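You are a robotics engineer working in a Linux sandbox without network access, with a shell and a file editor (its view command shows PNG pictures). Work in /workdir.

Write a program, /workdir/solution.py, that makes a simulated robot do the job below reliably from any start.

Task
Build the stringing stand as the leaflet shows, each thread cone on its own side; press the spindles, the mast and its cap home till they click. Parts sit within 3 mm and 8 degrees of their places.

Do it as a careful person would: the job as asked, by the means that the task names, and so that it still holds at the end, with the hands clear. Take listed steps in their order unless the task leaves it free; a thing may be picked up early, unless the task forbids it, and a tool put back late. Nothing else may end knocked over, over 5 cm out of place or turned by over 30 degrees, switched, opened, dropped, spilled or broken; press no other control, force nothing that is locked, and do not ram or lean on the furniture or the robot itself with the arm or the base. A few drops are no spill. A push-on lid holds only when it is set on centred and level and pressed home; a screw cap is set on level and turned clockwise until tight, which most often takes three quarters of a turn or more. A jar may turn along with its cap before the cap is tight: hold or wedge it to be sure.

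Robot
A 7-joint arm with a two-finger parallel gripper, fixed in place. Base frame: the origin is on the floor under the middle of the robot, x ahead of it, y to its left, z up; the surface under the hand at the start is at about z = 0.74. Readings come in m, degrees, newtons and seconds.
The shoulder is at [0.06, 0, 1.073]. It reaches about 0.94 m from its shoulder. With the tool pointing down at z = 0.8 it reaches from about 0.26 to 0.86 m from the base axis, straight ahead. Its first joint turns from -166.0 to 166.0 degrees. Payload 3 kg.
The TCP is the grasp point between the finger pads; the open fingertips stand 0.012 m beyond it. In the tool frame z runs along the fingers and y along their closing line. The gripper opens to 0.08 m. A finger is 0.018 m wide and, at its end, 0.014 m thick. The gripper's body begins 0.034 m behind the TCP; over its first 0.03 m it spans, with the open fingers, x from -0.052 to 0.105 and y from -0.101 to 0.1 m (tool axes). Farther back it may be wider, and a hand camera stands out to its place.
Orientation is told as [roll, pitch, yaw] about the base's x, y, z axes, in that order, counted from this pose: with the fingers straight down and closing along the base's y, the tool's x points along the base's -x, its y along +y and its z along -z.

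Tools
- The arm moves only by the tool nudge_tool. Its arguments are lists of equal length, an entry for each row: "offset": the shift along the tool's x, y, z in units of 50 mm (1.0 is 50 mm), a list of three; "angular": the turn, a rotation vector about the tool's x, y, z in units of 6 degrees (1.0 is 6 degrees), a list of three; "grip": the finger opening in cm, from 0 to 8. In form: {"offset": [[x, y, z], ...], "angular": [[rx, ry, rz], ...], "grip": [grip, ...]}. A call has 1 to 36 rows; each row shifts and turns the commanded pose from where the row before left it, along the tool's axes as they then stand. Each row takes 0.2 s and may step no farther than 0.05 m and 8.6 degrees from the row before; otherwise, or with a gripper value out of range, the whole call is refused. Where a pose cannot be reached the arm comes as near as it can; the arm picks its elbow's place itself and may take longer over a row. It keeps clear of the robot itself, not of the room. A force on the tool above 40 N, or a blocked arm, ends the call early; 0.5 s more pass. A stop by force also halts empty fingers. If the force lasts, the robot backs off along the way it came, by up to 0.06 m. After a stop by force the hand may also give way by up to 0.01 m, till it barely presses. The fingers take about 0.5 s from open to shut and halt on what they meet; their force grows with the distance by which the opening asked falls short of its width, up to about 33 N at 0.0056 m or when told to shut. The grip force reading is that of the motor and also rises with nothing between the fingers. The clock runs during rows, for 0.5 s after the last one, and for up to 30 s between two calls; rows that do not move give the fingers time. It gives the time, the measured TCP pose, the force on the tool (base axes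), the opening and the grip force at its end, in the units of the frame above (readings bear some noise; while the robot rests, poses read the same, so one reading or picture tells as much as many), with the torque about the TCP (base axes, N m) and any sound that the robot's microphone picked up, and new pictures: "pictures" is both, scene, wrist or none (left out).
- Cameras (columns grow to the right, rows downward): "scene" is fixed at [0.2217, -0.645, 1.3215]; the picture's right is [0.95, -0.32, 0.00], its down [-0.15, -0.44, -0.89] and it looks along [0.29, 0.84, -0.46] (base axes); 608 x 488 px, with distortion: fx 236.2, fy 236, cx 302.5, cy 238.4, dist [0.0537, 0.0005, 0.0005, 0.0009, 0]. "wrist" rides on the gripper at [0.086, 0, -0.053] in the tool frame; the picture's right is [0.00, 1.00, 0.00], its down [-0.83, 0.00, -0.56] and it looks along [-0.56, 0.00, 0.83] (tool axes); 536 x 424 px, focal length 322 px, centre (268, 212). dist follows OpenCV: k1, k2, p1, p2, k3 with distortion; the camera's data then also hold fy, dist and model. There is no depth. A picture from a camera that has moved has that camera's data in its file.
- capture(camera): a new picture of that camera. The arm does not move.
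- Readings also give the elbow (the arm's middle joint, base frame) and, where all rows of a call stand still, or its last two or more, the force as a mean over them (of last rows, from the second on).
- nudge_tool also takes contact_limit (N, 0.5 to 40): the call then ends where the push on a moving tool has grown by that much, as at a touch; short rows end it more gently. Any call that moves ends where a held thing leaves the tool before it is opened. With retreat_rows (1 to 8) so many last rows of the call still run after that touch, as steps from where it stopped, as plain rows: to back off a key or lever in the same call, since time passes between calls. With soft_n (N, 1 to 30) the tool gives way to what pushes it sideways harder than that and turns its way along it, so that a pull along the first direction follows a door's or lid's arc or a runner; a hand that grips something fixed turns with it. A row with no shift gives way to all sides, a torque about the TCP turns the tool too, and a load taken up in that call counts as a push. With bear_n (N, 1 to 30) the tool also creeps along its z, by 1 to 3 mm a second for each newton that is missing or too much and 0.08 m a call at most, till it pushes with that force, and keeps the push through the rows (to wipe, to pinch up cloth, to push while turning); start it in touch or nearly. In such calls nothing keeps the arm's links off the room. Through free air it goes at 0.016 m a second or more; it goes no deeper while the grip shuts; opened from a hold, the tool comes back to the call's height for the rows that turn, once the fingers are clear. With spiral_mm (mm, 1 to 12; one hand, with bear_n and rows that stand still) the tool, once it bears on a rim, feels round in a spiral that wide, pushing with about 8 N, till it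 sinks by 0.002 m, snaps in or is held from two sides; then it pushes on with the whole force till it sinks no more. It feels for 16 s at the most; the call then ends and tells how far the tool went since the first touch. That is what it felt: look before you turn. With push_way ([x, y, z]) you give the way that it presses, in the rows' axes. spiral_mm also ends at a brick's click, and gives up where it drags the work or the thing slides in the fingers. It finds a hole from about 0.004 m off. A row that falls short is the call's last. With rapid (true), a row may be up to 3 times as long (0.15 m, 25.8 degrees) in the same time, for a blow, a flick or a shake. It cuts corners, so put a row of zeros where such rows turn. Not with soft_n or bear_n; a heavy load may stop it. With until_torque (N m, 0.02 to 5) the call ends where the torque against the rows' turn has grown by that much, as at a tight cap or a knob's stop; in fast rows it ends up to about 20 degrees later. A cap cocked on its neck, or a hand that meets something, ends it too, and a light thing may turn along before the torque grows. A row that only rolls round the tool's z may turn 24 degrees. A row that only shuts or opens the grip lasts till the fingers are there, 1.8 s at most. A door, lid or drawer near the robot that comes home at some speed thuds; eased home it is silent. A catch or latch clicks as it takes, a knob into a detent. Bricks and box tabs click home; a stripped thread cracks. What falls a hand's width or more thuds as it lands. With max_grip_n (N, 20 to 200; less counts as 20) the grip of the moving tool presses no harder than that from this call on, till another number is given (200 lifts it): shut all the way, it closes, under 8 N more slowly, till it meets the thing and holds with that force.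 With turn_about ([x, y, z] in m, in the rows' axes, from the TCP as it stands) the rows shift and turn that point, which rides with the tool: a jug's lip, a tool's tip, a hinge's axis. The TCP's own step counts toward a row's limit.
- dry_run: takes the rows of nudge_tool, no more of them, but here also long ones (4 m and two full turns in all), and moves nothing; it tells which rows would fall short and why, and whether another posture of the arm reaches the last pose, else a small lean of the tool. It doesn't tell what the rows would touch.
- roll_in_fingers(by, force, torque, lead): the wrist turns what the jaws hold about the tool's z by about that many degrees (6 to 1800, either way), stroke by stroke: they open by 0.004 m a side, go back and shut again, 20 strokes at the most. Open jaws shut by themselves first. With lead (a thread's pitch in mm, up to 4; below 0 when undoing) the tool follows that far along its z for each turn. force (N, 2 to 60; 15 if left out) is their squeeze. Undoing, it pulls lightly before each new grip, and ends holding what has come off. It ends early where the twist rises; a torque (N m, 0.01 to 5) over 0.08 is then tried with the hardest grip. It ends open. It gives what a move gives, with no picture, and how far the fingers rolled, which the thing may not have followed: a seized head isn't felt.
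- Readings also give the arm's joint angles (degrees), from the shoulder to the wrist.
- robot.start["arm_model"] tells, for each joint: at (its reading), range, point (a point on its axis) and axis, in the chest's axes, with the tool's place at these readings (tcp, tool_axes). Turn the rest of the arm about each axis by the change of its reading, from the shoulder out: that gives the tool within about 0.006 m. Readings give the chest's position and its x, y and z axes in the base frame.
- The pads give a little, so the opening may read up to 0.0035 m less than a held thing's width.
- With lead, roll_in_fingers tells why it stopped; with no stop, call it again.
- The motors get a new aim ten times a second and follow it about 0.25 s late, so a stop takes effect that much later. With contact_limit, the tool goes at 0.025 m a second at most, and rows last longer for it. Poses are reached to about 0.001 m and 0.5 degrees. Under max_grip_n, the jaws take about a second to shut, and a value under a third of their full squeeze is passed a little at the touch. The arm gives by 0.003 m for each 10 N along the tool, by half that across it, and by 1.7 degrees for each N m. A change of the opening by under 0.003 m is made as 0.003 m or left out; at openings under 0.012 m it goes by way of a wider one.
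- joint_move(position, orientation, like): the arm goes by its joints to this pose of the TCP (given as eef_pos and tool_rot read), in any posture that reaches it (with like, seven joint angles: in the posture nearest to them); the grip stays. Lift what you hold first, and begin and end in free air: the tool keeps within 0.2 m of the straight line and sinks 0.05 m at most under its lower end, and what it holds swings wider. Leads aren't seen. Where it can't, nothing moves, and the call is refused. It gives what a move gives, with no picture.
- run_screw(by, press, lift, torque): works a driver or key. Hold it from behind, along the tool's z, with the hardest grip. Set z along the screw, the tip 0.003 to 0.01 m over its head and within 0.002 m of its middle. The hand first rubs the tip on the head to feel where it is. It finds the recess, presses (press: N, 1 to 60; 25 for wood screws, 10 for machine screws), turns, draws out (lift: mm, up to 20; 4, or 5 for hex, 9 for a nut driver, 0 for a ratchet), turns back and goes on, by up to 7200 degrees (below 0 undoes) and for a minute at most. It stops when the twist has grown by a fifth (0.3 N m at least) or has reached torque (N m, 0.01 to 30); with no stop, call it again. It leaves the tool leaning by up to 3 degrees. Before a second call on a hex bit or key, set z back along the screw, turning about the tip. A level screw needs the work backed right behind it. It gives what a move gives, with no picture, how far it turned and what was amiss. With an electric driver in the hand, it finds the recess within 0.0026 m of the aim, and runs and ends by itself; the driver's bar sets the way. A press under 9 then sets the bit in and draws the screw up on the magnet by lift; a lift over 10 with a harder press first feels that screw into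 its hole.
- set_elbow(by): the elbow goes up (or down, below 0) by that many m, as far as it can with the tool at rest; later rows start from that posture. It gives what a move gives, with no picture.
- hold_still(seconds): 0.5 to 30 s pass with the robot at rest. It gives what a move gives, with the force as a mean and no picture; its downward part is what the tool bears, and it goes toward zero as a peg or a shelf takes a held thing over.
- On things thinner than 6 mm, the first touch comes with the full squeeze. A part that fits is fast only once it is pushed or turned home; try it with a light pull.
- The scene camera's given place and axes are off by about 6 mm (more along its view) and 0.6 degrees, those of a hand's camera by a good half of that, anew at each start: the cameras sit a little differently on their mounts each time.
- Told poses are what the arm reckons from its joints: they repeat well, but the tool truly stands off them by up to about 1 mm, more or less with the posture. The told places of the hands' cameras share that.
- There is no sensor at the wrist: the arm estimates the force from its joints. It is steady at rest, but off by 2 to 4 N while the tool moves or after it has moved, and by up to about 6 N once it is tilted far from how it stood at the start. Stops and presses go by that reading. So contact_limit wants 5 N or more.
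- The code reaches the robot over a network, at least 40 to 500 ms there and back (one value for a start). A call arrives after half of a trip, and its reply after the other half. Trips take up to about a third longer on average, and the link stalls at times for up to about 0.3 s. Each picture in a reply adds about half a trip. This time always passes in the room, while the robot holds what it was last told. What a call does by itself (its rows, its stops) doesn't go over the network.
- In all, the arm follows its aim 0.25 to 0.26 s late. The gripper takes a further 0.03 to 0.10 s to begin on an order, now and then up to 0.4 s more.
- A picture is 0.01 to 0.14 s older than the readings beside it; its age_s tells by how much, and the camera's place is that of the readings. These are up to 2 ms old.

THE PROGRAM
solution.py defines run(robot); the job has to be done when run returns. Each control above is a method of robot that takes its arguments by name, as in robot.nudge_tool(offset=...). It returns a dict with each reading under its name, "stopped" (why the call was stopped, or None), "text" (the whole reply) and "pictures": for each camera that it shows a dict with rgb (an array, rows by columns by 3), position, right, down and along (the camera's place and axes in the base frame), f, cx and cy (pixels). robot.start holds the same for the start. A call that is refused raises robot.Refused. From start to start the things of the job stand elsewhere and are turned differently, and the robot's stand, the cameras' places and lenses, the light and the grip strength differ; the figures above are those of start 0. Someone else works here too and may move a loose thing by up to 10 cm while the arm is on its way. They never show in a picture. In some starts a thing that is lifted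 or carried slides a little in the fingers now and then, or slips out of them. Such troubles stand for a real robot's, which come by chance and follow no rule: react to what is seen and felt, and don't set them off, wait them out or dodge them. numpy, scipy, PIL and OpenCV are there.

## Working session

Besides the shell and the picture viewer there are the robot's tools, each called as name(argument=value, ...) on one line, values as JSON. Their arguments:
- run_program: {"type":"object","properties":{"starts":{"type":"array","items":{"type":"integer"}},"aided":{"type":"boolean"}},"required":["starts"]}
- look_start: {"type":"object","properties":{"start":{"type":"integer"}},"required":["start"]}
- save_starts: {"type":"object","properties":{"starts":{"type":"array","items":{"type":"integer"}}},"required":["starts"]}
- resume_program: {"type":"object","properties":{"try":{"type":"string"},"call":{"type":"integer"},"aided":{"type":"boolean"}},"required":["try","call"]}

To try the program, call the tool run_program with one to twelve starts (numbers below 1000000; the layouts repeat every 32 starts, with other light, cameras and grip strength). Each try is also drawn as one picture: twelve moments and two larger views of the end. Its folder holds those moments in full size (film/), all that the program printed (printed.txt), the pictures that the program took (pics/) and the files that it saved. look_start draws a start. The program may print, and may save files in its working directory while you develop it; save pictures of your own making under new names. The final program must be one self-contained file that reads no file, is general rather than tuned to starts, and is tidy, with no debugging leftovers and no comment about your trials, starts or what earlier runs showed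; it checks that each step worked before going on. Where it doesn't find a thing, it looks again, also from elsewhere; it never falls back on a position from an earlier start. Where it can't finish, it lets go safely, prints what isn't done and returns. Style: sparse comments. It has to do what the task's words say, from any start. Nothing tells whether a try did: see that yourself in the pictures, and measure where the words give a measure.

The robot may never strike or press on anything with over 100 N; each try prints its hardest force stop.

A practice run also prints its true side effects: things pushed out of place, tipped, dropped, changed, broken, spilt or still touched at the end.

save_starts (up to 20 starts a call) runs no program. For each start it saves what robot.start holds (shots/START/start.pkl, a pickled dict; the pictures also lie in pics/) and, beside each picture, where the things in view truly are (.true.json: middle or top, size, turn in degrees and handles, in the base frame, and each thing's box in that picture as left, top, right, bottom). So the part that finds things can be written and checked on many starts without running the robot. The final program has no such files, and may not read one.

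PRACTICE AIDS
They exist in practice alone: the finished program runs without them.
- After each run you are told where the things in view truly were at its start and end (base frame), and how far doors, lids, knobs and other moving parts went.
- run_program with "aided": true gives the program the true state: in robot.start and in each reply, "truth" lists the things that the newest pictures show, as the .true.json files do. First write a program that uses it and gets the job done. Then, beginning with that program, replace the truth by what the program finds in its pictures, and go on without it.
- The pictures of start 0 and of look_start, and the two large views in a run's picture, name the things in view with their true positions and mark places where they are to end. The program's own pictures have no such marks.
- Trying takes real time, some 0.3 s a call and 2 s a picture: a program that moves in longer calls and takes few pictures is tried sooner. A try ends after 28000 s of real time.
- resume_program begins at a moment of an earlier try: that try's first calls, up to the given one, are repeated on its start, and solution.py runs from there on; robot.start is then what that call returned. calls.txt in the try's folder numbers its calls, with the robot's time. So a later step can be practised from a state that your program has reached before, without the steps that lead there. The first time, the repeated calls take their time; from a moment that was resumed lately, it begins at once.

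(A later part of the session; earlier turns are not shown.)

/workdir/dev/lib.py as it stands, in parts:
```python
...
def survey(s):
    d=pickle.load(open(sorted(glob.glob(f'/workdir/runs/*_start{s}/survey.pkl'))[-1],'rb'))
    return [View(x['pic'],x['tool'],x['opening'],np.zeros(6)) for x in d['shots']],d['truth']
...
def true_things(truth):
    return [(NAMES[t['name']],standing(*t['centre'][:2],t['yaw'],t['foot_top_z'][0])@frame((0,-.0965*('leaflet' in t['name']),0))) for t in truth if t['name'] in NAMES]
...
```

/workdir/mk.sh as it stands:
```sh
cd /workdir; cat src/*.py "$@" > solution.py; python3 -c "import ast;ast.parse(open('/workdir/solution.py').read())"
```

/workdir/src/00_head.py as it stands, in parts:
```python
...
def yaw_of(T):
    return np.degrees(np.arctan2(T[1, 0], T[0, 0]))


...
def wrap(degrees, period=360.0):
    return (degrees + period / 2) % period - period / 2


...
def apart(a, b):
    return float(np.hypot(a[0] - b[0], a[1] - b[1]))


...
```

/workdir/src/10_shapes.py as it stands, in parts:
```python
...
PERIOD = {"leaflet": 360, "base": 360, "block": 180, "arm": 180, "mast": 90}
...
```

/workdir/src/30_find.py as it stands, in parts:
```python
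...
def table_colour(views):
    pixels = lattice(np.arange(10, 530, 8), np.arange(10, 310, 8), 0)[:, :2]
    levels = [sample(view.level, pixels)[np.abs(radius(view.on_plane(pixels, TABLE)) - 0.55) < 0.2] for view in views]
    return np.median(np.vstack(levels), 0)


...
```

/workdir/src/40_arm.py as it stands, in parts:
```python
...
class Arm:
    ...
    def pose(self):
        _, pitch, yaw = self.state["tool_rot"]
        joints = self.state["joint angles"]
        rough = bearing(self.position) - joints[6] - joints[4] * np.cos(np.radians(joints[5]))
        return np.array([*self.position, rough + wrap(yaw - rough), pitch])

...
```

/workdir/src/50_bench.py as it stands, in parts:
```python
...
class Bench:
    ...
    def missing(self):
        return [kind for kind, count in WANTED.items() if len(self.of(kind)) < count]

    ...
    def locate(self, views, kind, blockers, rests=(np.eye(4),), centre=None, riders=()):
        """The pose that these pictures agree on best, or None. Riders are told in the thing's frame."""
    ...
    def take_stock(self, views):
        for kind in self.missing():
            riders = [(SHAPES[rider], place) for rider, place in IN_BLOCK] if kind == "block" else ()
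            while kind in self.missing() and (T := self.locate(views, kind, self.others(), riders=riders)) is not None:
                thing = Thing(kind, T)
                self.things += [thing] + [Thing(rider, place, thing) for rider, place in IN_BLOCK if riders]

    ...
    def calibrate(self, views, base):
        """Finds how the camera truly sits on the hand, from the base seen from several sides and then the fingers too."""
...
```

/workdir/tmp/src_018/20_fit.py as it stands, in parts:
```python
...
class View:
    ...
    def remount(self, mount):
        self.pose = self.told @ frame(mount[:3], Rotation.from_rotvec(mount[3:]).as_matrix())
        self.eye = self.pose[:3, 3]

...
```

```bash
cd /workdir && cat src/60_plan.py
```

```text
# ---------------------------------------------------------------- choosing grips

# The width between the pads, the height of the grip, and how far the fingertips keep above the foot.
Grip = namedtuple("Grip", "width height toe")
GRIPS = {"spindle": Grip(0.013, 0.079, 0), "mast": Grip(0.0148, 0.17, 0), "seat": Grip(0.056, 0.005, 0.002),
         "lime": Grip(0.046, 0.091, 0), "violet": Grip(0.046, 0.091, 0), "arm": Grip(0.022, 0.006, 0.002),
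         "cap": Grip(0.024, 0.009, 0.004), "cup": Grip(0.051, 0.02, 0.0115), "base": Grip(0.065, 0.02, 0.017)}
PITCHES = np.arange(-35, 56, 5.0)
HOVER = 0.03

# A part's place on the base, how far above it the part enters, where it is let go, and whether it clicks.
Step = namedtuple("Step", "name kind place entry drop clicks")


def on_deck(side, z):
    return frame((side * SOCKET_X, SOCKET_Y, z))


# The leaflet's steps. Seen from the cup's side, the lime cone stands on the left.
SIDES = (("lime", -1), ("violet", 1))
STEPS = ([Step(f"spindle for the {cone} cone", "spindle", on_deck(side, 0.011), 0.015, 0, True) for cone, side in SIDES]
         + [Step(f"seat for the {cone} cone", "seat", on_deck(side, DECK), 0.086, 0.043, False) for cone, side in SIDES]
         + [Step(f"{cone} cone", cone, on_deck(side, 0.037), 0.075, 0, False) for cone, side in SIDES]
         + [Step("mast", "mast", on_deck(0, 0.009), 0.017, 0, True),
            Step("guide arm", "arm", on_deck(0, 0.187), 0.021, 0, False),
            Step("mast cap", "cap", on_deck(0, 0.199), 0.009, 0, True),
            Step("bead cup", "cup", frame((0, RING_Y, 0.006)), 0.0093, 0, False)])


def stand_at(T, steps):
    return [(SHAPES["base"], T)] + [(SHAPES[step.kind], T @ step.place) for step in steps]


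def tool_at(pose):
    return frame(pose[:3], orientation(pose[3], pose[4]))


def yaws_near(point, yaw, period):
    """The yaws within the wrist's range that suit a thing of this period, or any round thing."""
    if period is None:
        yaw, period = bearing(point), 6
    yaws = yaw + period * np.arange(-720 // period, 720 // period)
    return yaws[np.abs(yaws - bearing(point) - 45) < 175]


def rise_over(thing):
    """How far the hand rises from its grip till the fingertips are well over the thing."""
    return apply(thing.pose, thing.shape.points)[:, 2].max() - grip_point(thing.kind, thing.pose)[2] + 0.03


def grip_point(kind, T, along=0.0):
    return apply(T, (along, 0.0325 * (kind == "base"), GRIPS[kind].height))


def held_by(tool, kind, T):
    """A thing's place in the tool's frame once the pads have centred it, and the opening that passes it."""
    place = inverse(tool) @ T
    aside = grip_point(kind, place)[1]
    return frame((0, -aside, 0)) @ place, min(GRIPS[kind].width + 0.022 + 2 * abs(aside), 0.08)


def grasps(thing, pitch, along=0.0, aside=0.0):
    """The poses with this pitch in which the hand can close on a thing."""
    T, angle = thing.pose, np.radians(pitch)
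    point = grip_point(thing.kind, T, along) + aside * T[:3, 1]
    if upright(T):
        floor, yaw, period = T[2, 3] + GRIPS[thing.kind].toe, yaw_of(T), PERIOD.get(thing.kind)
    else:
        floor, yaw, period = TABLE + 0.001, np.degrees(np.arctan2(T[1, 2], T[0, 2])), 180
    point[2] = max(point[2], floor + 0.012 * np.cos(angle) + 0.0095 * abs(np.sin(angle)))
    return np.array([[*point, yaw, pitch] for yaw in yaws_near(point, yaw, period and min(period, 180))])


def placing(held, target, yaw):
    """The pose with this yaw that brings a part, held thus in the tool's frame, upright to the target."""
    pitch = np.degrees(np.arctan2(held[0, 2], -held[2, 2]))
    return np.array([*(target[:3, 3] - orientation(yaw, pitch) @ held[:3, 3]), yaw, pitch])


def aligned_yaw(held, target):
    return yaw_of(target) - yaw_of(tool_at(placing(held, target, 0)) @ held)


def awkwardness(poses):
    return ((poses[:, 3] - bearing(poses) - 20) / 150) ** 2 + ((poses[:, 4] - 15) / 25) ** 2


def best_placing(kind, held, target, rise, obstacles):
    """The cost and the pose in which a held part is best brought to the target."""
    yaws = yaws_near(target[:3, 3], aligned_yaw(held, target), PERIOD.get(kind))
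    poses = np.array([placing(held, target, yaw) for yaw in yaws])
    if len(poses) == 0 or not -50 < poses[0, 4] < 62:
        return np.inf, None
    costs = strain(poses, rise, min(GRIPS[kind].width + 0.012, 0.08), obstacles) + awkwardness(poses)
    return costs.min(), poses[costs.argmin()]


def grasp_options(thing, obstacles, anywhere=False):
    """Yields the cost and the pose of the best grasps for each pitch."""
    body = hand_balls(0.08)
    body = body[body[:, 2] < -0.03]
    spots = [(0, 0)]
    if thing.kind == "arm":
        # Next to an obstacle the hand stands aside, and one finger draws the bar in.
        spots = [(along, aside) for along in ((0, -0.06, 0.06) if anywhere else (0,)) for aside in (0, -0.024, 0.024)]
    for pitch in sorted(PITCHES, key=lambda pitch: abs(pitch - 15)):
        for along, aside in spots:
            poses = grasps(thing, pitch, along, aside)
            opening = held_by(tool_at(poses[0]), thing.kind, thing.pose)[1]
            costs = strain(poses, rise_over(thing), opening, obstacles) + awkwardness(poses) + 200 * (abs(along) + abs(aside))
            costs[clearance(poses, body, models([thing]))[0].min(1) < 0.001] = np.inf
            groups = [np.arange(len(poses))] if upright(thing.pose) else np.arange(len(poses))[:, None]
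            for best in (group[costs[group].argmin()] for group in groups):
                if costs[best] < np.inf:
                    yield costs[best], poses[best]


def best_transfer(thing, options, target, rise, obstacles):
    """Of these grasps the one from which a thing is best brought to the target, after its cost."""
    best = (np.inf, None)
    for cost, grasp in sorted(options, key=lambda option: option[0]):
        if cost < best[0]:
            cost += best_placing(thing.kind, held_by(tool_at(grasp), thing.kind, thing.pose)[0], target, rise, obstacles)[0]
            if cost < best[0]:
                best = (cost, grasp)
    return best


def cup_reaches(base, obstacles):
    """Whether the hand gets at the cup's ring once the stand is built at this pose."""
    cup, step = Thing("cup", standing(0.5, 0)), STEPS[-1]
    obstacles = obstacles + stand_at(base, STEPS[:-1])
    holds = (held_by(tool_at(grasps(cup, pitch)[0]), "cup", cup.pose)[0] for pitch in (-20, 55, -25, -15, -30, 50))
    return any(best_placing("cup", held, base @ step.place, step.entry + HOVER, obstacles)[0] < 21 for held in holds)
```

```bash
cd /workdir && cat src/70_job.py
```

```text
# ---------------------------------------------------------------- the job

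CRUISE = 0.135
ATTEMPTS = 5
# Offsets along and across the camera's line of sight at which a part is tried in turn.
PECKS = 0.0012 * np.array([(0, 0), (0, 0), (1, 0), (-1, 0), (0, 1), (0, -1), (2, 0), (-2, 0),
                           (1, 1), (-1, -1), (1, -1), (-1, 1), (3, 0), (-3, 0)])


def overlook(r, degrees, z=1.15, pitch=15, yaw=0):
    return np.array([*polar(r, degrees, z), degrees + yaw, pitch])


def lookouts(point):
    """Poses from which the camera sees a spot, from three sides."""
    r = np.clip(radius(point), 0.48, 0.68)
    return [overlook(r - 0.06, bearing(point), 1.13)] + [overlook(r, bearing(point), 1.1, 15, yaw) for yaw in (80, -60)]


def sweep(middle):
    """Poses from which the camera sees the table; the first three cover most of it."""
    return [overlook(0.48, middle + by) for by in (-27, 27, 0)] + [
        overlook(r, middle + by, 1.12, pitch)
        for r, by, pitch in ((0.42, 0, 25), (0.42, 30, 25), (0.42, -25, 25), (0.66, -20, 10), (0.66, 20, 10), (0.5, 45, 15))]


class Job:
    def __init__(self, robot):
        self.arm = Arm(robot)
        self.bench = Bench(self.arm)
        self.mounted = {}
        self.faults = {step.name: "not begun" for step in STEPS}
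        self.taken_from = None

    @property
    def held(self):
        return next(iter(self.bench.on(self.arm)), None)

    @property
    def base(self):
        return self.bench.of("base")[0]

    # ---- moving and looking

    def travel(self, goal):
        arm, part = self.arm, self.held
        balls = hand_balls(max(arm.opening, arm.grip))
        if part:
            balls = np.vstack([balls, thing_balls(part.shape, part.place)])
        height = 0 if part and part.kind == "base" else CRUISE
        route = plan_route(arm.pose, goal, balls, self.bench.others(part), height)
        gently = np.clip(route[-2][2] - goal[2], 0, 0.05) * (goal[2] < 1.04 and apart(route[-2], goal) < 0.001)
        if not arm.move(*route[:-1], raised(goal, gently)) or gently and not arm.move(goal, step=0.005, contact_limit=8):
            raise Trouble("the arm was stopped on its way")

    def views_from(self, poses):
        """Yields a picture from each of the poses that the arm can get to."""
        for pose in poses:
            try:
                self.travel(pose)
            except Slipped:
                raise
            except Trouble:
                continue
            yield self.bench.look()

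    def survey(self):
        """Finds the base, gauges the camera on it, and finds the other things."""
        bench, here = self.bench, bearing(self.arm.position)
        scouting = [overlook(0.5, here)] + [overlook(0.5, here, pitch=5, yaw=yaw) for yaw in (65, -65)]
        scouting += [overlook(r, here + by) for r, by in ((0.44, 0), (0.46, 25), (0.46, -25), (0.64, 0))]
        for glimpse in self.views_from(2 * scouting):
            bench.things, bench.table = [], table_colour([glimpse])
            base = bench.locate([glimpse], "base", [])
            if base is None:
                continue
            poses = sweep(bearing(base[:3, 3]))
            views = list(self.views_from(poses[:3]))
            bench.table = table_colour([glimpse, *views])
            base = bench.locate(views, "base", [])
            if base is None:
                continue
            r = np.clip(radius(base[:3, 3]), 0.5, 0.66)
            close = self.views_from(overlook(r + out, bearing(base[:3, 3]), 1.05, pitch, yaw)
                                    for out, pitch, yaw in ((-0.02, 20, 0), (0, 20, 85), (0.04, 12, 165)))
            if not bench.calibrate([views[-1], *close], base):
                continue
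            for view in views:
                view.remount(bench.mount)
            bench.take_stock(views)
            further = self.views_from(poses[3:] + poses[:3])
            while bench.missing() and (view := next(further, None)):
                bench.take_stock([view])
            if bench.missing():
                raise Trouble("not in sight: " + ", ".join(bench.missing()))
            return
        raise Trouble("the base is not in sight")

    def review(self, thing):
        """Looks at a loose thing and its neighbours; if it is gone, looks round about and then all over the table."""
        bench = self.bench
        poses = lookouts(thing.middle) + sweep(bearing(self.base.middle))
        for count, view in enumerate(self.views_from(poses)):
            for other in bench.on(None):
                if other is not thing and bench.check(view, other) is False:
                    bench.find_again(view, other, nearby=True)
            if not thing.fell and bench.check(view, thing) or bench.find_again(view, thing, nearby=count == 0):
                return
            if thing.fell and bench.check(view, thing):
                return
        raise Trouble(f"the {thing.kind} is not to be seen")

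    # ---- taking and putting down

    def pick(self, part, grasp):
        arm, bench, before, rise = self.arm, self.bench, part.pose, rise_over(part)
        arm.grip = held_by(tool_at(grasp), part.kind, before)[1]
        self.travel(raised(grasp, rise))
        support, T = bench.fit_near(bench.look(), part)
        if support < 0.25:
            raise Trouble("it is not where it was")
        change = T @ inverse(before)
        grasp = np.array([*apply(change, grasp[:3]), grasp[3] + yaw_of(change), grasp[4]])
        arm.move(raised(grasp, rise - 0.012), raised(grasp, 0.002), step=0.005, contact_limit=6)
        if arm.position[2] > grasp[2] + 0.005:
            raise Trouble("the fingers met something")
        arm.shift(grasp[:3] - arm.position)
        arm.set_grip(0)
        if abs(arm.opening - GRIPS[part.kind].width) > 0.003:
            raise Trouble("the grip missed")
        self.taken_from = (part.place, part.carrier, T)
        part.gripped = part.place = held_by(arm.tool, part.kind, T)[0]
        part.carrier, part.fell, arm.least_opening = arm, False, arm.opening - 0.004
        arm.shift(UP * (0.008 if part.kind == "base" else 0.03), rows=4)

    def release(self, part, place, carrier):
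        arm = self.arm
        arm.least_opening = 0.0
        arm.set_grip(GRIPS[part.kind].width + 0.012)
        part.place, part.carrier = place, carrier
        arm.move(raised(arm.pose, rise_over(part)), step=0.01)

    def free_spots(self, part):
        """Yields poses at which a part would stand clear and within easy reach, the nearest first."""
        bench = self.bench
        others = bench.others(part)
        if part.kind == "base":
            lasting = models(bench.of("leaflet") + bench.of("block"))
            ticks = np.arange(-0.18, 0.181, 0.02)
            for x, y, yaw in sorted(lattice(ticks, ticks, (0, -20, 20, -45, 45)), key=lambda v: np.linalg.norm(v * [1, 1, 0.002])):
                T = standing(part.pose[0, 3] + x, part.pose[1, 3] + y, yaw_of(part.pose) + yaw)
                if 0.4 < radius(T[:3, 3]) < 0.7 and room_around(part.shape, T, others) > 0.015 and cup_reaches(T, lasting):
                    yield T
            return
        others += stand_at(self.base.pose, STEPS)
        spots = lattice(np.arange(0.4, 0.67, 0.04), bearing(self.base.middle) + np.arange(-28, 29, 4), 0)
        spots = [standing(*polar(*spot)[:2], spot[1]) for spot in spots]
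        rooms = [room_around(part.shape, T, others) for T in spots]
        for room, T in sorted(zip(rooms, spots), key=lambda s: apart(s[1][:3, 3], part.middle) - 10 * min(s[0], 0.11)):
            if room > 0.02:
                yield T

    def put_down(self, part, spots=None):
        """Stands a held part on the table, or back in the block."""
        arm, bench = self.arm, self.bench
        bench.fit_held(bench.look(), part)
        if part.kind not in WANTED:
            block = bench.of("block")[0]
            spots = [block.pose @ place for kind, place in IN_BLOCK if kind == part.kind
                     and all(apart(place[:3, 3], rider.place[:3, 3]) > 0.01 for rider in bench.on(block))]
        rise = 0.008 if part.kind == "base" else HOVER
        for T in spots or self.free_spots(part):
            cost, pose = best_placing(part.kind, part.place, T, rise_over(part), bench.others(part))
            if cost < np.inf:
                self.travel(raised(pose, rise))
                arm.move(raised(pose, -0.004), step=0.002, contact_limit=6)
                return self.release(part, T, None)
        raise Trouble("no room to put it down")

    def relay(self, part):
        """Moves a part to where the hand gets at it well. False if the hand can't take it as things stand."""
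        others = self.bench.others(part)
        options = list(grasp_options(part, others, anywhere=True))
        for T in self.free_spots(part) if options else ():
            cost, grasp = best_transfer(part, options, T, HOVER, others)
            if cost < np.inf:
                self.pick(part, grasp)
                self.put_down(part, [T])
                return True
        return False

    def make_room(self, step):
        """Moves early what the growing stand would put out of reach."""
        bench, base = self.bench, self.base
        lasting = models(bench.of("leaflet") + bench.of("block"))
        if not bench.on(base) and not cup_reaches(base.pose, lasting):
            self.review(base)
            if self.relay(base):
                self.review(base)
        for index, later in enumerate(STEPS):
            for part in bench.of(later.kind) if later.name in self.faults and later.kind != step.kind else ():
                if part.carrier is None and not any(grasp_options(part, lasting + stand_at(base.pose, STEPS[:index]))):
                    if any(grasp_options(part, bench.others(part), anywhere=True)):
                        self.review(part)
                        self.relay(part)

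    def choose(self, step):
        """The part for a step and the grasp that gets it there, or None for the grasp."""
        target = frame(UP * step.drop) @ self.base.pose @ step.place
        plans = []
        for part in self.bench.of(step.kind):
            if part.carrier is not self.base:
                others = self.bench.others(part)
                cost, grasp = best_transfer(part, grasp_options(part, others), target, step.entry - step.drop + HOVER, others)
                plans.append((cost, part, grasp))
        return min(plans, key=lambda plan: (not plan[1].fell, plan[0]))[1:]

    def fetch(self, step):
        self.make_room(step)
        for _ in range(3):
            part = self.choose(step)[0]
            self.review(part.carrier or part)
            part, grasp = self.choose(step)
            if grasp is not None:
                self.pick(part, grasp)
                return part
            if not self.relay(part):
                break
        raise Trouble("the hand can't get at it")

    # ---- mounting

    def sight(self, part, step):
        """Measures the part in the fingers and its place on the base in one picture. Gives that place."""
        bench, base = self.bench, self.base
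        view = bench.look()
        bench.fit_held(view, part)
        T = bench.fit_base(view)
        if T is None:
            raise Trouble("the base is not where it was")
        base.place = standing(*T[:2, 3], yaw_of(T))
        target = base.pose @ step.place
        for host in bench.on(base):
            if host.kind in ("spindle", "mast") and apart(host.place[:3, 3], step.place[:3, 3]) < 0.01:
                support, found = refine(view, host.kind, T @ host.place, bench.others(host), slack=0.001)
                if support > 0.3:
                    target[:2, 3] = found[:2, 3]
        return target

    def steer(self, part, spot, pace=1.0, **options):
        """Shifts the held part's foot to a spot, by that many metres a row at most."""
        way = spot - part.pose[:3, 3]
        return self.arm.shift(way, rows=int(np.linalg.norm(way) / pace) + 1, **options)

    def line_up(self, part, step):
        """Brings the held part upright just over its place."""
        arm, rise = self.arm, step.entry - step.drop + HOVER
        target = self.base.pose @ step.place
        for _ in range(2):
            cost, pose = best_placing(part.kind, part.place, frame(UP * step.drop) @ target, rise, self.bench.others(part))
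            if cost == np.inf:
                raise Awry("it can't be brought there as it is held")
            self.travel(raised(pose, rise))
            target = self.sight(part, step)
            if abs(placing(part.place, target, 0)[4] - pose[4]) < 4:
                break
        yaw = pose[3] + (wrap(aligned_yaw(part.place, target) - pose[3], PERIOD[part.kind]) if part.kind in PERIOD else 0)
        arm.move(raised(placing(part.place, target, yaw), step.entry + 0.01), step=0.005, contact_limit=6)
        self.steer(part, target[:3, 3] + UP * (step.entry + 0.005))

    def insert(self, part, step):
        last = step.drop + 0.0015 * step.clicks
        for peck in PECKS:
            spot = self.sight(part, step)[:3, 3] + turn("z", self.arm.pose[3])[:, :2] @ peck
            height = part.pose[2, 3] - spot[2]
            for _ in range(3):
                if apart(part.pose[:3, 3], spot) > 0.0004:
                    height = max(height - 0.001, step.entry + 0.002)
                    self.steer(part, spot + UP * height)
            halfway = max(step.entry - 0.006, last)
            if self.steer(part, spot + UP * halfway, 0.0015, contact_limit=5):
                self.steer(part, spot + UP * last, 0.003, contact_limit=6)
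            height = part.pose[2, 3] - spot[2]
            if height < last + min((step.entry - last) / 2, 0.006):
                return
            self.arm.shift(UP * max(step.entry + 0.005 - height, 0.005), rows=3)
        raise Awry("it doesn't go in")

    def press(self):
        """Presses the held part down till it clicks, with a fresh grip if it slides in the fingers."""
        arm, top = self.arm, self.arm.position[2]
        for _ in range(3):
            while "snap" not in arm.sounds and arm.force[2] < 33 and arm.position[2] > top - 0.008:
                if not arm.shift(-UP * 0.002, rows=2):
                    break
            arm.shift(UP * 0.0004 * max(arm.force[2], 0))
            if "snap" in arm.sounds:
                return True
            arm.set_grip(arm.opening + 0.006)
            arm.move(np.array([*arm.position[:2], top, *arm.pose[3:]]))
            arm.set_grip(0)
        return False

    def shows(self, view, part):
        """Whether a picture shows a mounted part at its place; None if it can't tell."""
        others = self.bench.others(part)
        if len(outline(view, part.shape, part.pose, others)[0]) < 25:
            return None
        support, T = refine(view, part.kind, part.pose, others, slack=0.002)
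        return bool(support > 0.2 and apart(T[:3, 3], part.pose[:3, 3]) < 0.005)

    def mount(self, step):
        bench = self.bench
        if self.held:
            self.review(self.base)
        part = self.held or self.fetch(step)
        self.line_up(part, step)
        self.arm.sounds = ""
        self.insert(part, step)
        clicked = not step.clicks or self.press()
        self.release(part, step.place, self.base)
        if not self.shows(bench.look(), part) and not any(self.shows(view, part) for view in self.views_from(lookouts(part.middle))):
            part.place, part.carrier, part.fell = standing(*part.pose[:2, 3]), None, True
            raise Trouble("it is not at its place")
        self.mounted[step.name] = part
        self.faults.pop(step.name)
        if not clicked:
            self.faults[step.name] = "no click was heard"

    def recover(self, trouble):
        """Gets the hand clear after a trouble; a part that is still held well may stay in it."""
        arm, part = self.arm, self.held
        if part and isinstance(trouble, Slipped) and arm.opening < 0.004:
            T = self.taken_from[2]
            part.place = T if apart(T[:3, 3], part.pose[:3, 3]) < 0.02 else standing(*part.middle[:2], yaw_of(part.pose))
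            part.carrier, part.fell = None, True
        elif not part and arm.grip == 0:
            arm.set_grip(arm.opening + 0.015)
        arm.move(raised(arm.pose, np.clip(TABLE + 0.3 - arm.pose[2], 0, 0.05)), step=0.01)
        if self.held and isinstance(trouble, (Slipped, Awry)):
            self.put_down(part)

    def carry_out(self, step):
        trouble = None
        for _ in range(ATTEMPTS):
            try:
                if trouble:
                    self.recover(trouble)
                return self.mount(step)
            except Trouble as new:
                trouble = new
                self.faults[step.name] = str(trouble)
        raise trouble

    def inspect(self):
        """Looks the stand over from several sides till each part has been seen at its place."""
        unseen = {name: part for name, part in self.mounted.items() if part.kind != "spindle"}
        r, degrees = np.clip(radius(self.base.middle), 0.48, 0.68), bearing(self.base.middle)
        poses = [overlook(r - 0.03, degrees, 1.1, -5, yaw) for yaw in (0, 80, 160, -70)] + lookouts(self.base.middle)
        for view in self.views_from(poses):
            self.bench.check(view, self.base)
            unseen = {name: part for name, part in unseen.items() if not self.shows(view, part)}
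            if not unseen:
                break
        self.faults.update({name: "not seen at its place in the end" for name in unseen})

    def stand_back(self):
        """Puts down whatever is still held and takes the hand up."""
        arm = self.arm
        arm.least_opening = 0.0
        if self.held:
            try:
                self.put_down(self.held)
            except Trouble:
                arm.move(raised(arm.pose, TABLE + 0.015 - arm.pose[2]), step=0.005, contact_limit=6)
                arm.set_grip(arm.opening + 0.015)
        if arm.pose[2] < 1.05:
            arm.move(raised(arm.pose, 1.05 - arm.pose[2]), step=0.02, contact_limit=10)


def run(robot):
    job = Job(robot)
    try:
        job.survey()
        for step in STEPS:
            job.carry_out(step)
        job.inspect()
    except (Trouble, robot.Refused) as trouble:
        print("Stopped:", trouble)
        job.stand_back()
    for name, fault in job.faults.items():
        print(f"Not done: {name} ({fault})")
    if not job.faults:
        print("The stand is built.")
```

```bash
cd /workdir && cat dev/wrap.py && cat dev/lib.py && cat dev/t_stock.py && cat dev/t_plan.py && ls dev runs tmp | head -120
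```

```text
# ---- development tracing
import pickle, time, sys, traceback
np.set_printoptions(precision=4, suppress=True, linewidth=200)
LOG = open("log.txt", "w")
STATE = dict(n=0, job=None, depth=0, pics=0)
def tilt_of(T): return np.degrees(np.arccos(np.clip(T[2, 2], -1, 1)))
def log(*a): print("  " * STATE["depth"] + " ".join(map(str, a)), file=LOG, flush=True)
def short(x):
    if isinstance(x, Thing): return x.kind + short(x.pose)
    if isinstance(x, Step): return x.name
    if isinstance(x, View): return f"view{getattr(x, 'n', '')}"
    if isinstance(x, np.ndarray) and x.shape == (4, 4): return "[%.4f %.4f %.4f y%.1f t%.1f]" % (*x[:3, 3], yaw_of(x), tilt_of(x))
    if isinstance(x, np.ndarray) and x.shape == (5,): return "(%.4f %.4f %.4f y%.1f p%.1f)" % tuple(x)
    if isinstance(x, (float, np.floating)): return "%.4g" % x
    if isinstance(x, (tuple, list)): return "(" + " ".join(map(short, x[:6])) + ")"
    if isinstance(x, Shape): return "."
    return str(x)[:60]
def trace(cls, name, enter=True):
    if not hasattr(cls, name): return
    f = getattr(cls, name)
    def g(self, *a, **k):
        head = name + " " + " ".join(short(x) for x in a if not (isinstance(x, list) and x and isinstance(x[0], tuple)))
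        if enter:
            log(">", head); STATE["depth"] += 1
        try:
            r = f(self, *a, **k)
        except Trouble as e:
            if not getattr(e, "told", 0): log("!! Trouble", name, e); print(f"#{STATE['n']} {name}: {e}"); e.told = 1
            raise
        finally:
            if enter: STATE["depth"] -= 1
        if name == "check" and r is not False: pass
        elif not enter: log(head, "->", short(r), "s%.2f" % STATE.get("support", 0))
        elif r is not None: log("<", short(r))
        return r
    setattr(cls, name, g)
for n, v in list(vars(Job).items()):
    if callable(v) and not n.startswith("_") and n not in ("views_from", "steer", "free_spots"): trace(Job, n, n not in ("shows", "choose"))
for n, v in list(vars(Bench).items()):
    if callable(v) and not n.startswith("_") and n not in ("of", "on", "others", "missing", "look", "judge"): trace(Bench, n, False)
_fe = fit_edges
def fit_edges(*a, **k):
    r = _fe(*a, **k); STATE["support"] = r[1]; return r
class Spy:
    def __init__(s, r): s.r, s.start, s.Refused = r, r.start, r.Refused
    def __getattr__(s, name):
        def g(**k):
            o = getattr(s.r, name)(**k); STATE["n"] += 1
            if name != "capture":
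                heard = [l for l in o["text"].splitlines() if l.startswith("heard") or "out of reach" in l]
                log(f"#{STATE['n']} t{o['time_s']} x{len(k.get('grip', []))} {o['eef_pos']} {o['tool_rot']} F{o['ft_force']} w{o['gripper_width']} j3={o['joint angles'][2]} j5={o['joint angles'][4]}", str(o["stopped"] or "")[:90], *heard)
            return o
        return g
_look = Bench.look
def look(self):
    v = _look(self); v.n = STATE["n"]; STATE["pics"] += 1
    pickle.dump(dict(rgb=v.rgb.astype(np.uint8), told=v.told, f=v.f, centre=v.centre, tool=v.tool, opening=v.opening, mount=self.mount, table=self.table,
                     things=[(t.kind, t.place, -1 if t.carrier is None else -2 if t.carrier is self.arm else self.things.index(t.carrier)) for t in self.things]), open(f"v{v.n}.pkl", "wb"))
    return v
Bench.look = look
_run = run
def run(robot):
    t0, c0 = time.time(), time.process_time()
    try:
        _run(Spy(robot))
    except Exception:
        log(traceback.format_exc()); print(traceback.format_exc().splitlines()[-1])
    print(f"{STATE['n']} calls {STATE['pics']} pics {time.time() - t0:.0f}s cpu {time.process_time() - c0:.0f}s")
import pickle,sys,glob,time
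for f in sorted(glob.glob('/workdir/src/*.py')): exec(compile(open(f).read(),f,'exec'))
def tilt_of(T): return np.degrees(np.arccos(np.clip(T[2, 2], -1, 1)))
def survey(s):
    d=pickle.load(open(sorted(glob.glob(f'/workdir/runs/*_start{s}/survey.pkl'))[-1],'rb'))
    return [View(x['pic'],x['tool'],x['opening'],np.zeros(6)) for x in d['shots']],d['truth']
NAMES={'stringing stand base':'base','cone seat':'seat','lime thread cone':'lime','violet thread cone':'violet','thread guide arm':'arm','small bead cup':'cup','cone spindle':'spindle','square mast':'mast','mast cap':'cap','spindle block':'block','stringing stand leaflet':'leaflet'}
def true_things(truth):
    return [(NAMES[t['name']],standing(*t['centre'][:2],t['yaw'],t['foot_top_z'][0])@frame((0,-.0965*('leaflet' in t['name']),0))) for t in truth if t['name'] in NAMES]
def draw(items,size=490):
    ims=[]
    for view,shape,T,bl in items:
        P,n=outline(view,shape,T,bl); u=view.project(apply(T,P))
        if len(u)==0: u=view.project(apply(T,shape.points))
        lo,hi=u.min(0),u.max(0); c=(lo+hi)/2; k=min(8,size/((hi-lo).max()+16))
        Mx=np.array([[k,0,size/2-k*c[0]],[0,k,size/2-k*c[1]]]); im=cv2.warpAffine((255*(view.rgb[:,:,::-1]/255)**.7).astype(np.uint8),Mx,(size,size),flags=cv2.INTER_CUBIC)
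        for q in u@Mx[:,:2].T+Mx[:,2]: cv2.circle(im,(int(q[0]*16),int(q[1]*16)),14,(0,0,255),-1,cv2.LINE_AA,4)
        ims.append(im[::-1,::-1])
    return ims
def sheet(ims,out='/workdir/tmp/a.png',cols=4):
    ims=list(ims); cols=min(cols,len(ims))
    while len(ims)%cols: ims.append(ims[0]*0)
    cv2.imwrite(out,np.vstack([np.hstack(ims[i:i+cols]) for i in range(0,len(ims),cols)]))
class FakeArm:
    pass
def logged(run,n):
    """The view and the bench as they were at call n of a run."""
    d=pickle.load(open(glob.glob(f'/workdir/runs/{run}*/v{n}.pkl')[0] if '/' not in run else f'{run}/v{n}.pkl','rb'))
    R=d['told'][:3,:3]
    v=View(dict(rgb=d['rgb'],right=R[:,0],down=R[:,1],along=R[:,2],position=d['told'][:3,3],f=d['f'],cx=d['centre'][0]+.5,cy=d['centre'][1]+.5),d['tool'],d['opening'],d['mount'])
    a=FakeArm(); a.frame=a.tool=d['tool']; a.opening=d['opening']
    b=Bench(a); b.mount=d['mount']; b.table=d['table']
    b.things=[Thing(k,T) for k,T,c in d['things']]
    for t,(k,T,c) in zip(b.things,d['things']): t.carrier=None if c==-1 else a if c==-2 else b.things[c]
    return v,b
def overlay(v,items,k=2,flip=True):
    im=cv2.resize((255*(v.rgb[:,:,::-1]/255)**.7).astype(np.uint8),None,fx=k,fy=k,interpolation=cv2.INTER_CUBIC)
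    for shape,T in items:
        P,n=outline(v,shape,T,items,step=4)
        for q in (v.project(apply(T,P))+.5)*k-.5: cv2.circle(im,(int(q[0]*16),int(q[1]*16)),14,(0,0,255),-1,cv2.LINE_AA,4)
    return np.ascontiguousarray(im[::-1,::-1]) if flip else im
exec(open('/workdir/dev/lib.py').read())
cv2.setNumThreads(1)
for s in map(int,sys.argv[1:]):
    V,tr=survey(s); th=true_things(tr); t0=time.time()
    b=Bench(None); b.table=table_colour(V[:1])
    m,B=b.locate(V[:1],'base',[])
    if B is None: m,B=b.locate(V[2:3],'base',[]); print('  base not in first view')
    sup=b.calibrate([V[2],*V[4:]],B)
    for v in V: v.remount(b.mount)
    b.table=table_colour(V[:4]); t1=time.time()
    b.take_stock(V[1:4])
    txt=''
    for t in b.things:
        if t.carrier is not None: continue
        c=[(apart(t.pose[:3,3],U[:3,3]),abs(wrap(yaw_of(t.pose)-yaw_of(U),360 if t.kind=='block' else PERIOD.get(t.kind,.001)))) for k,U in th if k==t.kind]
        e=min(c) if c else (0,0)
        txt+=f" {t.kind[:4]} {t.merit:.2f}"[:-3]+f"{t.merit:.2f}"[1:]+(f"!!{e[0]*1e3:.0f}mm,{e[1]:.0f}" if e[0]>.006 or e[1]>3 else '')
    print(s,f'{t1-t0:.0f}+{time.time()-t1:.0f}s cal {sup:.2f}',txt,'MISSING' if b.missing() else '',*b.missing(),'side %.0f'%b.lime_side(V[1:4]) if b.of('leaflet') else '',np.round(b.of('block')[0].ends,1) if b.of('block') else '',flush=True)
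    pickle.dump(([(t.kind,t.pose) for t in b.things],th),open(f'/workdir/tmp/world{s%32}.pkl','wb'))
exec(open('/workdir/dev/lib.py').read())
def world(s):
    det,th=pickle.load(open(f'/workdir/tmp/world{s%32}.pkl','rb')); b=Bench(None)
    if 'leaflet' not in dict(th): th=th+[('leaflet',dict(det)['leaflet'])]
    b.things=[Thing(k,T) for k,T in th if k not in('spindle','mast')]
    b.things+=[Thing(k,T,b.of('block')[0]) for k,T in IN_BLOCK]
    return b
if __name__=='__main__':
  for s in map(int,sys.argv[1:]):
    b=world(s); base=b.of('base')[0]; txt=''; t0=time.time()
    for st in leaflet_steps(-1):
        target=frame((0,0,st.drop))@base.pose@st.place; rise=st.entry-st.drop+HOVER
        opts=[(*best_transfer(t,best_grasps(t,b.others(t)),target,rise,b.others(t)),t) for t in b.of(st.kind) if t.carrier is not base]
        c,g,p,t=min(opts,key=lambda o:o[0])
        if c==np.inf:
            gs=best_grasps(t,b.others(t),True); txt+=f' [{st.kind} INF grasps {len(gs)} {[(round(x[0]),int(x[1][4])) for x in gs[:2]]}]'
        else:
            if c>9: txt+=f' {st.kind} {c:.0f}(p{g[4]:.0f} y{g[3]-bearing(g):.0f}/{p[3]-bearing(p):.0f})'
            held=inverse(tool_at(g))@t.pose
            for name,a,z,balls in (('to',np.array([*polar(.52,bearing(g),1.12),bearing(g),15]),raised(g,rise_over(t.kind)),hand_balls(wide_for(t.kind))),
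                         ('carry',raised(g,.03),raised(p,rise),np.vstack([hand_balls(GRIPS[t.kind].width),thing_balls(t.shape,held)]))):
                try: plan_route(a,z,balls,b.others(t),.135)
                except Trouble: txt+=f' [{st.kind} NOROUTE {name}]'
        t.place,t.carrier=st.place,base
    print(s,f'{time.time()-t0:.0f}s base r{radius(base.middle):.2f} y{wrap(yaw_of(base.pose)+90-bearing(base.middle)):.0f}',txt,flush=True)
dev:
bundle.py
colours.py
crop.py
exp_reach.py
exp_survey.py
exp_wrist.py
explore_base.py
fing0.py
fing1.py
fing2.py
fing3.py
fing4.py
fing5.py
fing6.py
fing7.py
fit0.py
geo.py
geo2.py
geo_base.py
hand.py
leaf.py
leaf2.py
leaf3.py
lib.py
mont.py
ov.py
show.py
survey_sheet.py
t_bear.py
t_cal.py
t_cupmap.py
t_end.py
t_find.py
t_held.py
t_held2.py
t_plan.py
t_rel.py
t_stock.py
t_thr.py
topview.py
truths.py
wrap.py

runs:
002_start1
004_start22
005_start22
006_start22
007_start22
008_start22
009_start22
010_start22
011_start32
011_start33
011_start34
011_start35
011_start36
011_start37
011_start38
011_start39
012_start22
013_start40
013_start41
013_start42
013_start43
013_start44
013_start45
013_start46
013_start47
013_start48
013_start49
013_start50
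013_start51
014_start52
014_start53
014_start54
014_start55
014_start56
014_start57
014_start58
014_start59
014_start60
014_start61
014_start62
014_start63
015_start48
016_start0
017_start1
017_start2
017_start3
017_start4
018_start10
018_start11
018_start12
018_start13
018_start14
018_start15
018_start16
018_start17
018_start18
018_start5
018_start8
018_start9

tmp:
a.png
base.png
cap.png
cup.png
fing.npz
h.txt
h0.txt
h1.txt
m22.npy
m22.pkl
m_scene_0.png
m_scene_16.png
m_scene_24.png
m_scene_8.png
```

```bash
cd /workdir && sh mk.sh dev/wrap.py && cp -r tmp/world0.pkl tmp/w0.bak && mkdir -p tmp/worlds_old && cp tmp/world*.pkl tmp/worlds_old/ && cat > dev/t_stock.py <<'EOF'
exec(open('/workdir/dev/lib.py').read())
cv2.setNumThreads(1)
for s in map(int,sys.argv[1:]):
    V,tr=survey(s); th=true_things(tr); t0=time.time()
    b=Bench(None); b.table=table_colour(V[:4])
    B=b.locate(V[1:4],'base',[])
    ok=b.calibrate([V[2],*V[4:]],B)
    for v in V: v.remount(b.mount)
    t1=time.time()
    b.take_stock(V[1:4])
    txt=''
    for t in b.things:
        c=[(apart(t.pose[:3,3],U[:3,3]),abs(wrap(yaw_of(t.pose)-yaw_of(U),360 if t.kind=='block' else PERIOD.get(t.kind,.001)))) for k,U in th if k==t.kind]
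        e=min(c) if c else (0,0)
        txt+=(f" {t.kind} !!{e[0]*1e3:.0f}mm,{e[1]:.0f}" if e[0]>.005 or e[1]>3 else '')
    print(s,f'{t1-t0:.0f}+{time.time()-t1:.0f}s cal {ok}',txt,'MISSING' if b.missing() else '',*b.missing(),flush=True)
    pickle.dump(([(t.kind,t.pose) for t in b.things],th),open(f'/workdir/tmp/world{s%32}.pkl','wb'))
EOF
export OMP_NUM_THREADS=1 OPENBLAS_NUM_THREADS=1
(python3 dev/t_stock.py $(seq 32 47) > tmp/st0.txt 2>&1 &  python3 dev/t_stock.py $(seq 48 63) > tmp/st1.txt 2>&1; wait); cat tmp/st0.txt tmp/st1.txt
```

```text
Still running in the background as job /tmp/bash_jobs.1000/35eae589f577 (pid 4721).
```

```bash
cd /workdir && cat tmp/st0.txt tmp/st1.txt
```

```text
32 13+23s cal True  
33 12+26s cal True  
34 15+25s cal True  
35 16+31s cal True  cup !!6mm,0 
36 15+28s cal True  
37 15+30s cal True  
38 16+30s cal True  
39 16+22s cal True  cup !!6mm,0 
40 10+26s cal True  
41 12+24s cal True  
42 14+29s cal True  
43 11+23s cal True  
44 12+29s cal True  
45 16+28s cal True  MISSING seat
48 13+23s cal True  
49 12+25s cal True  
50 15+28s cal True  
51 16+26s cal True  
52 13+27s cal True  
53 18+32s cal True  MISSING lime
54 9+26s cal True  MISSING seat
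55 15+23s cal True  
56 12+26s cal True  MISSING violet
57 13+26s cal True  
58 14+28s cal True  
59 16+30s cal True  MISSING lime
60 12+30s cal True  
61 12+28s cal True  
```

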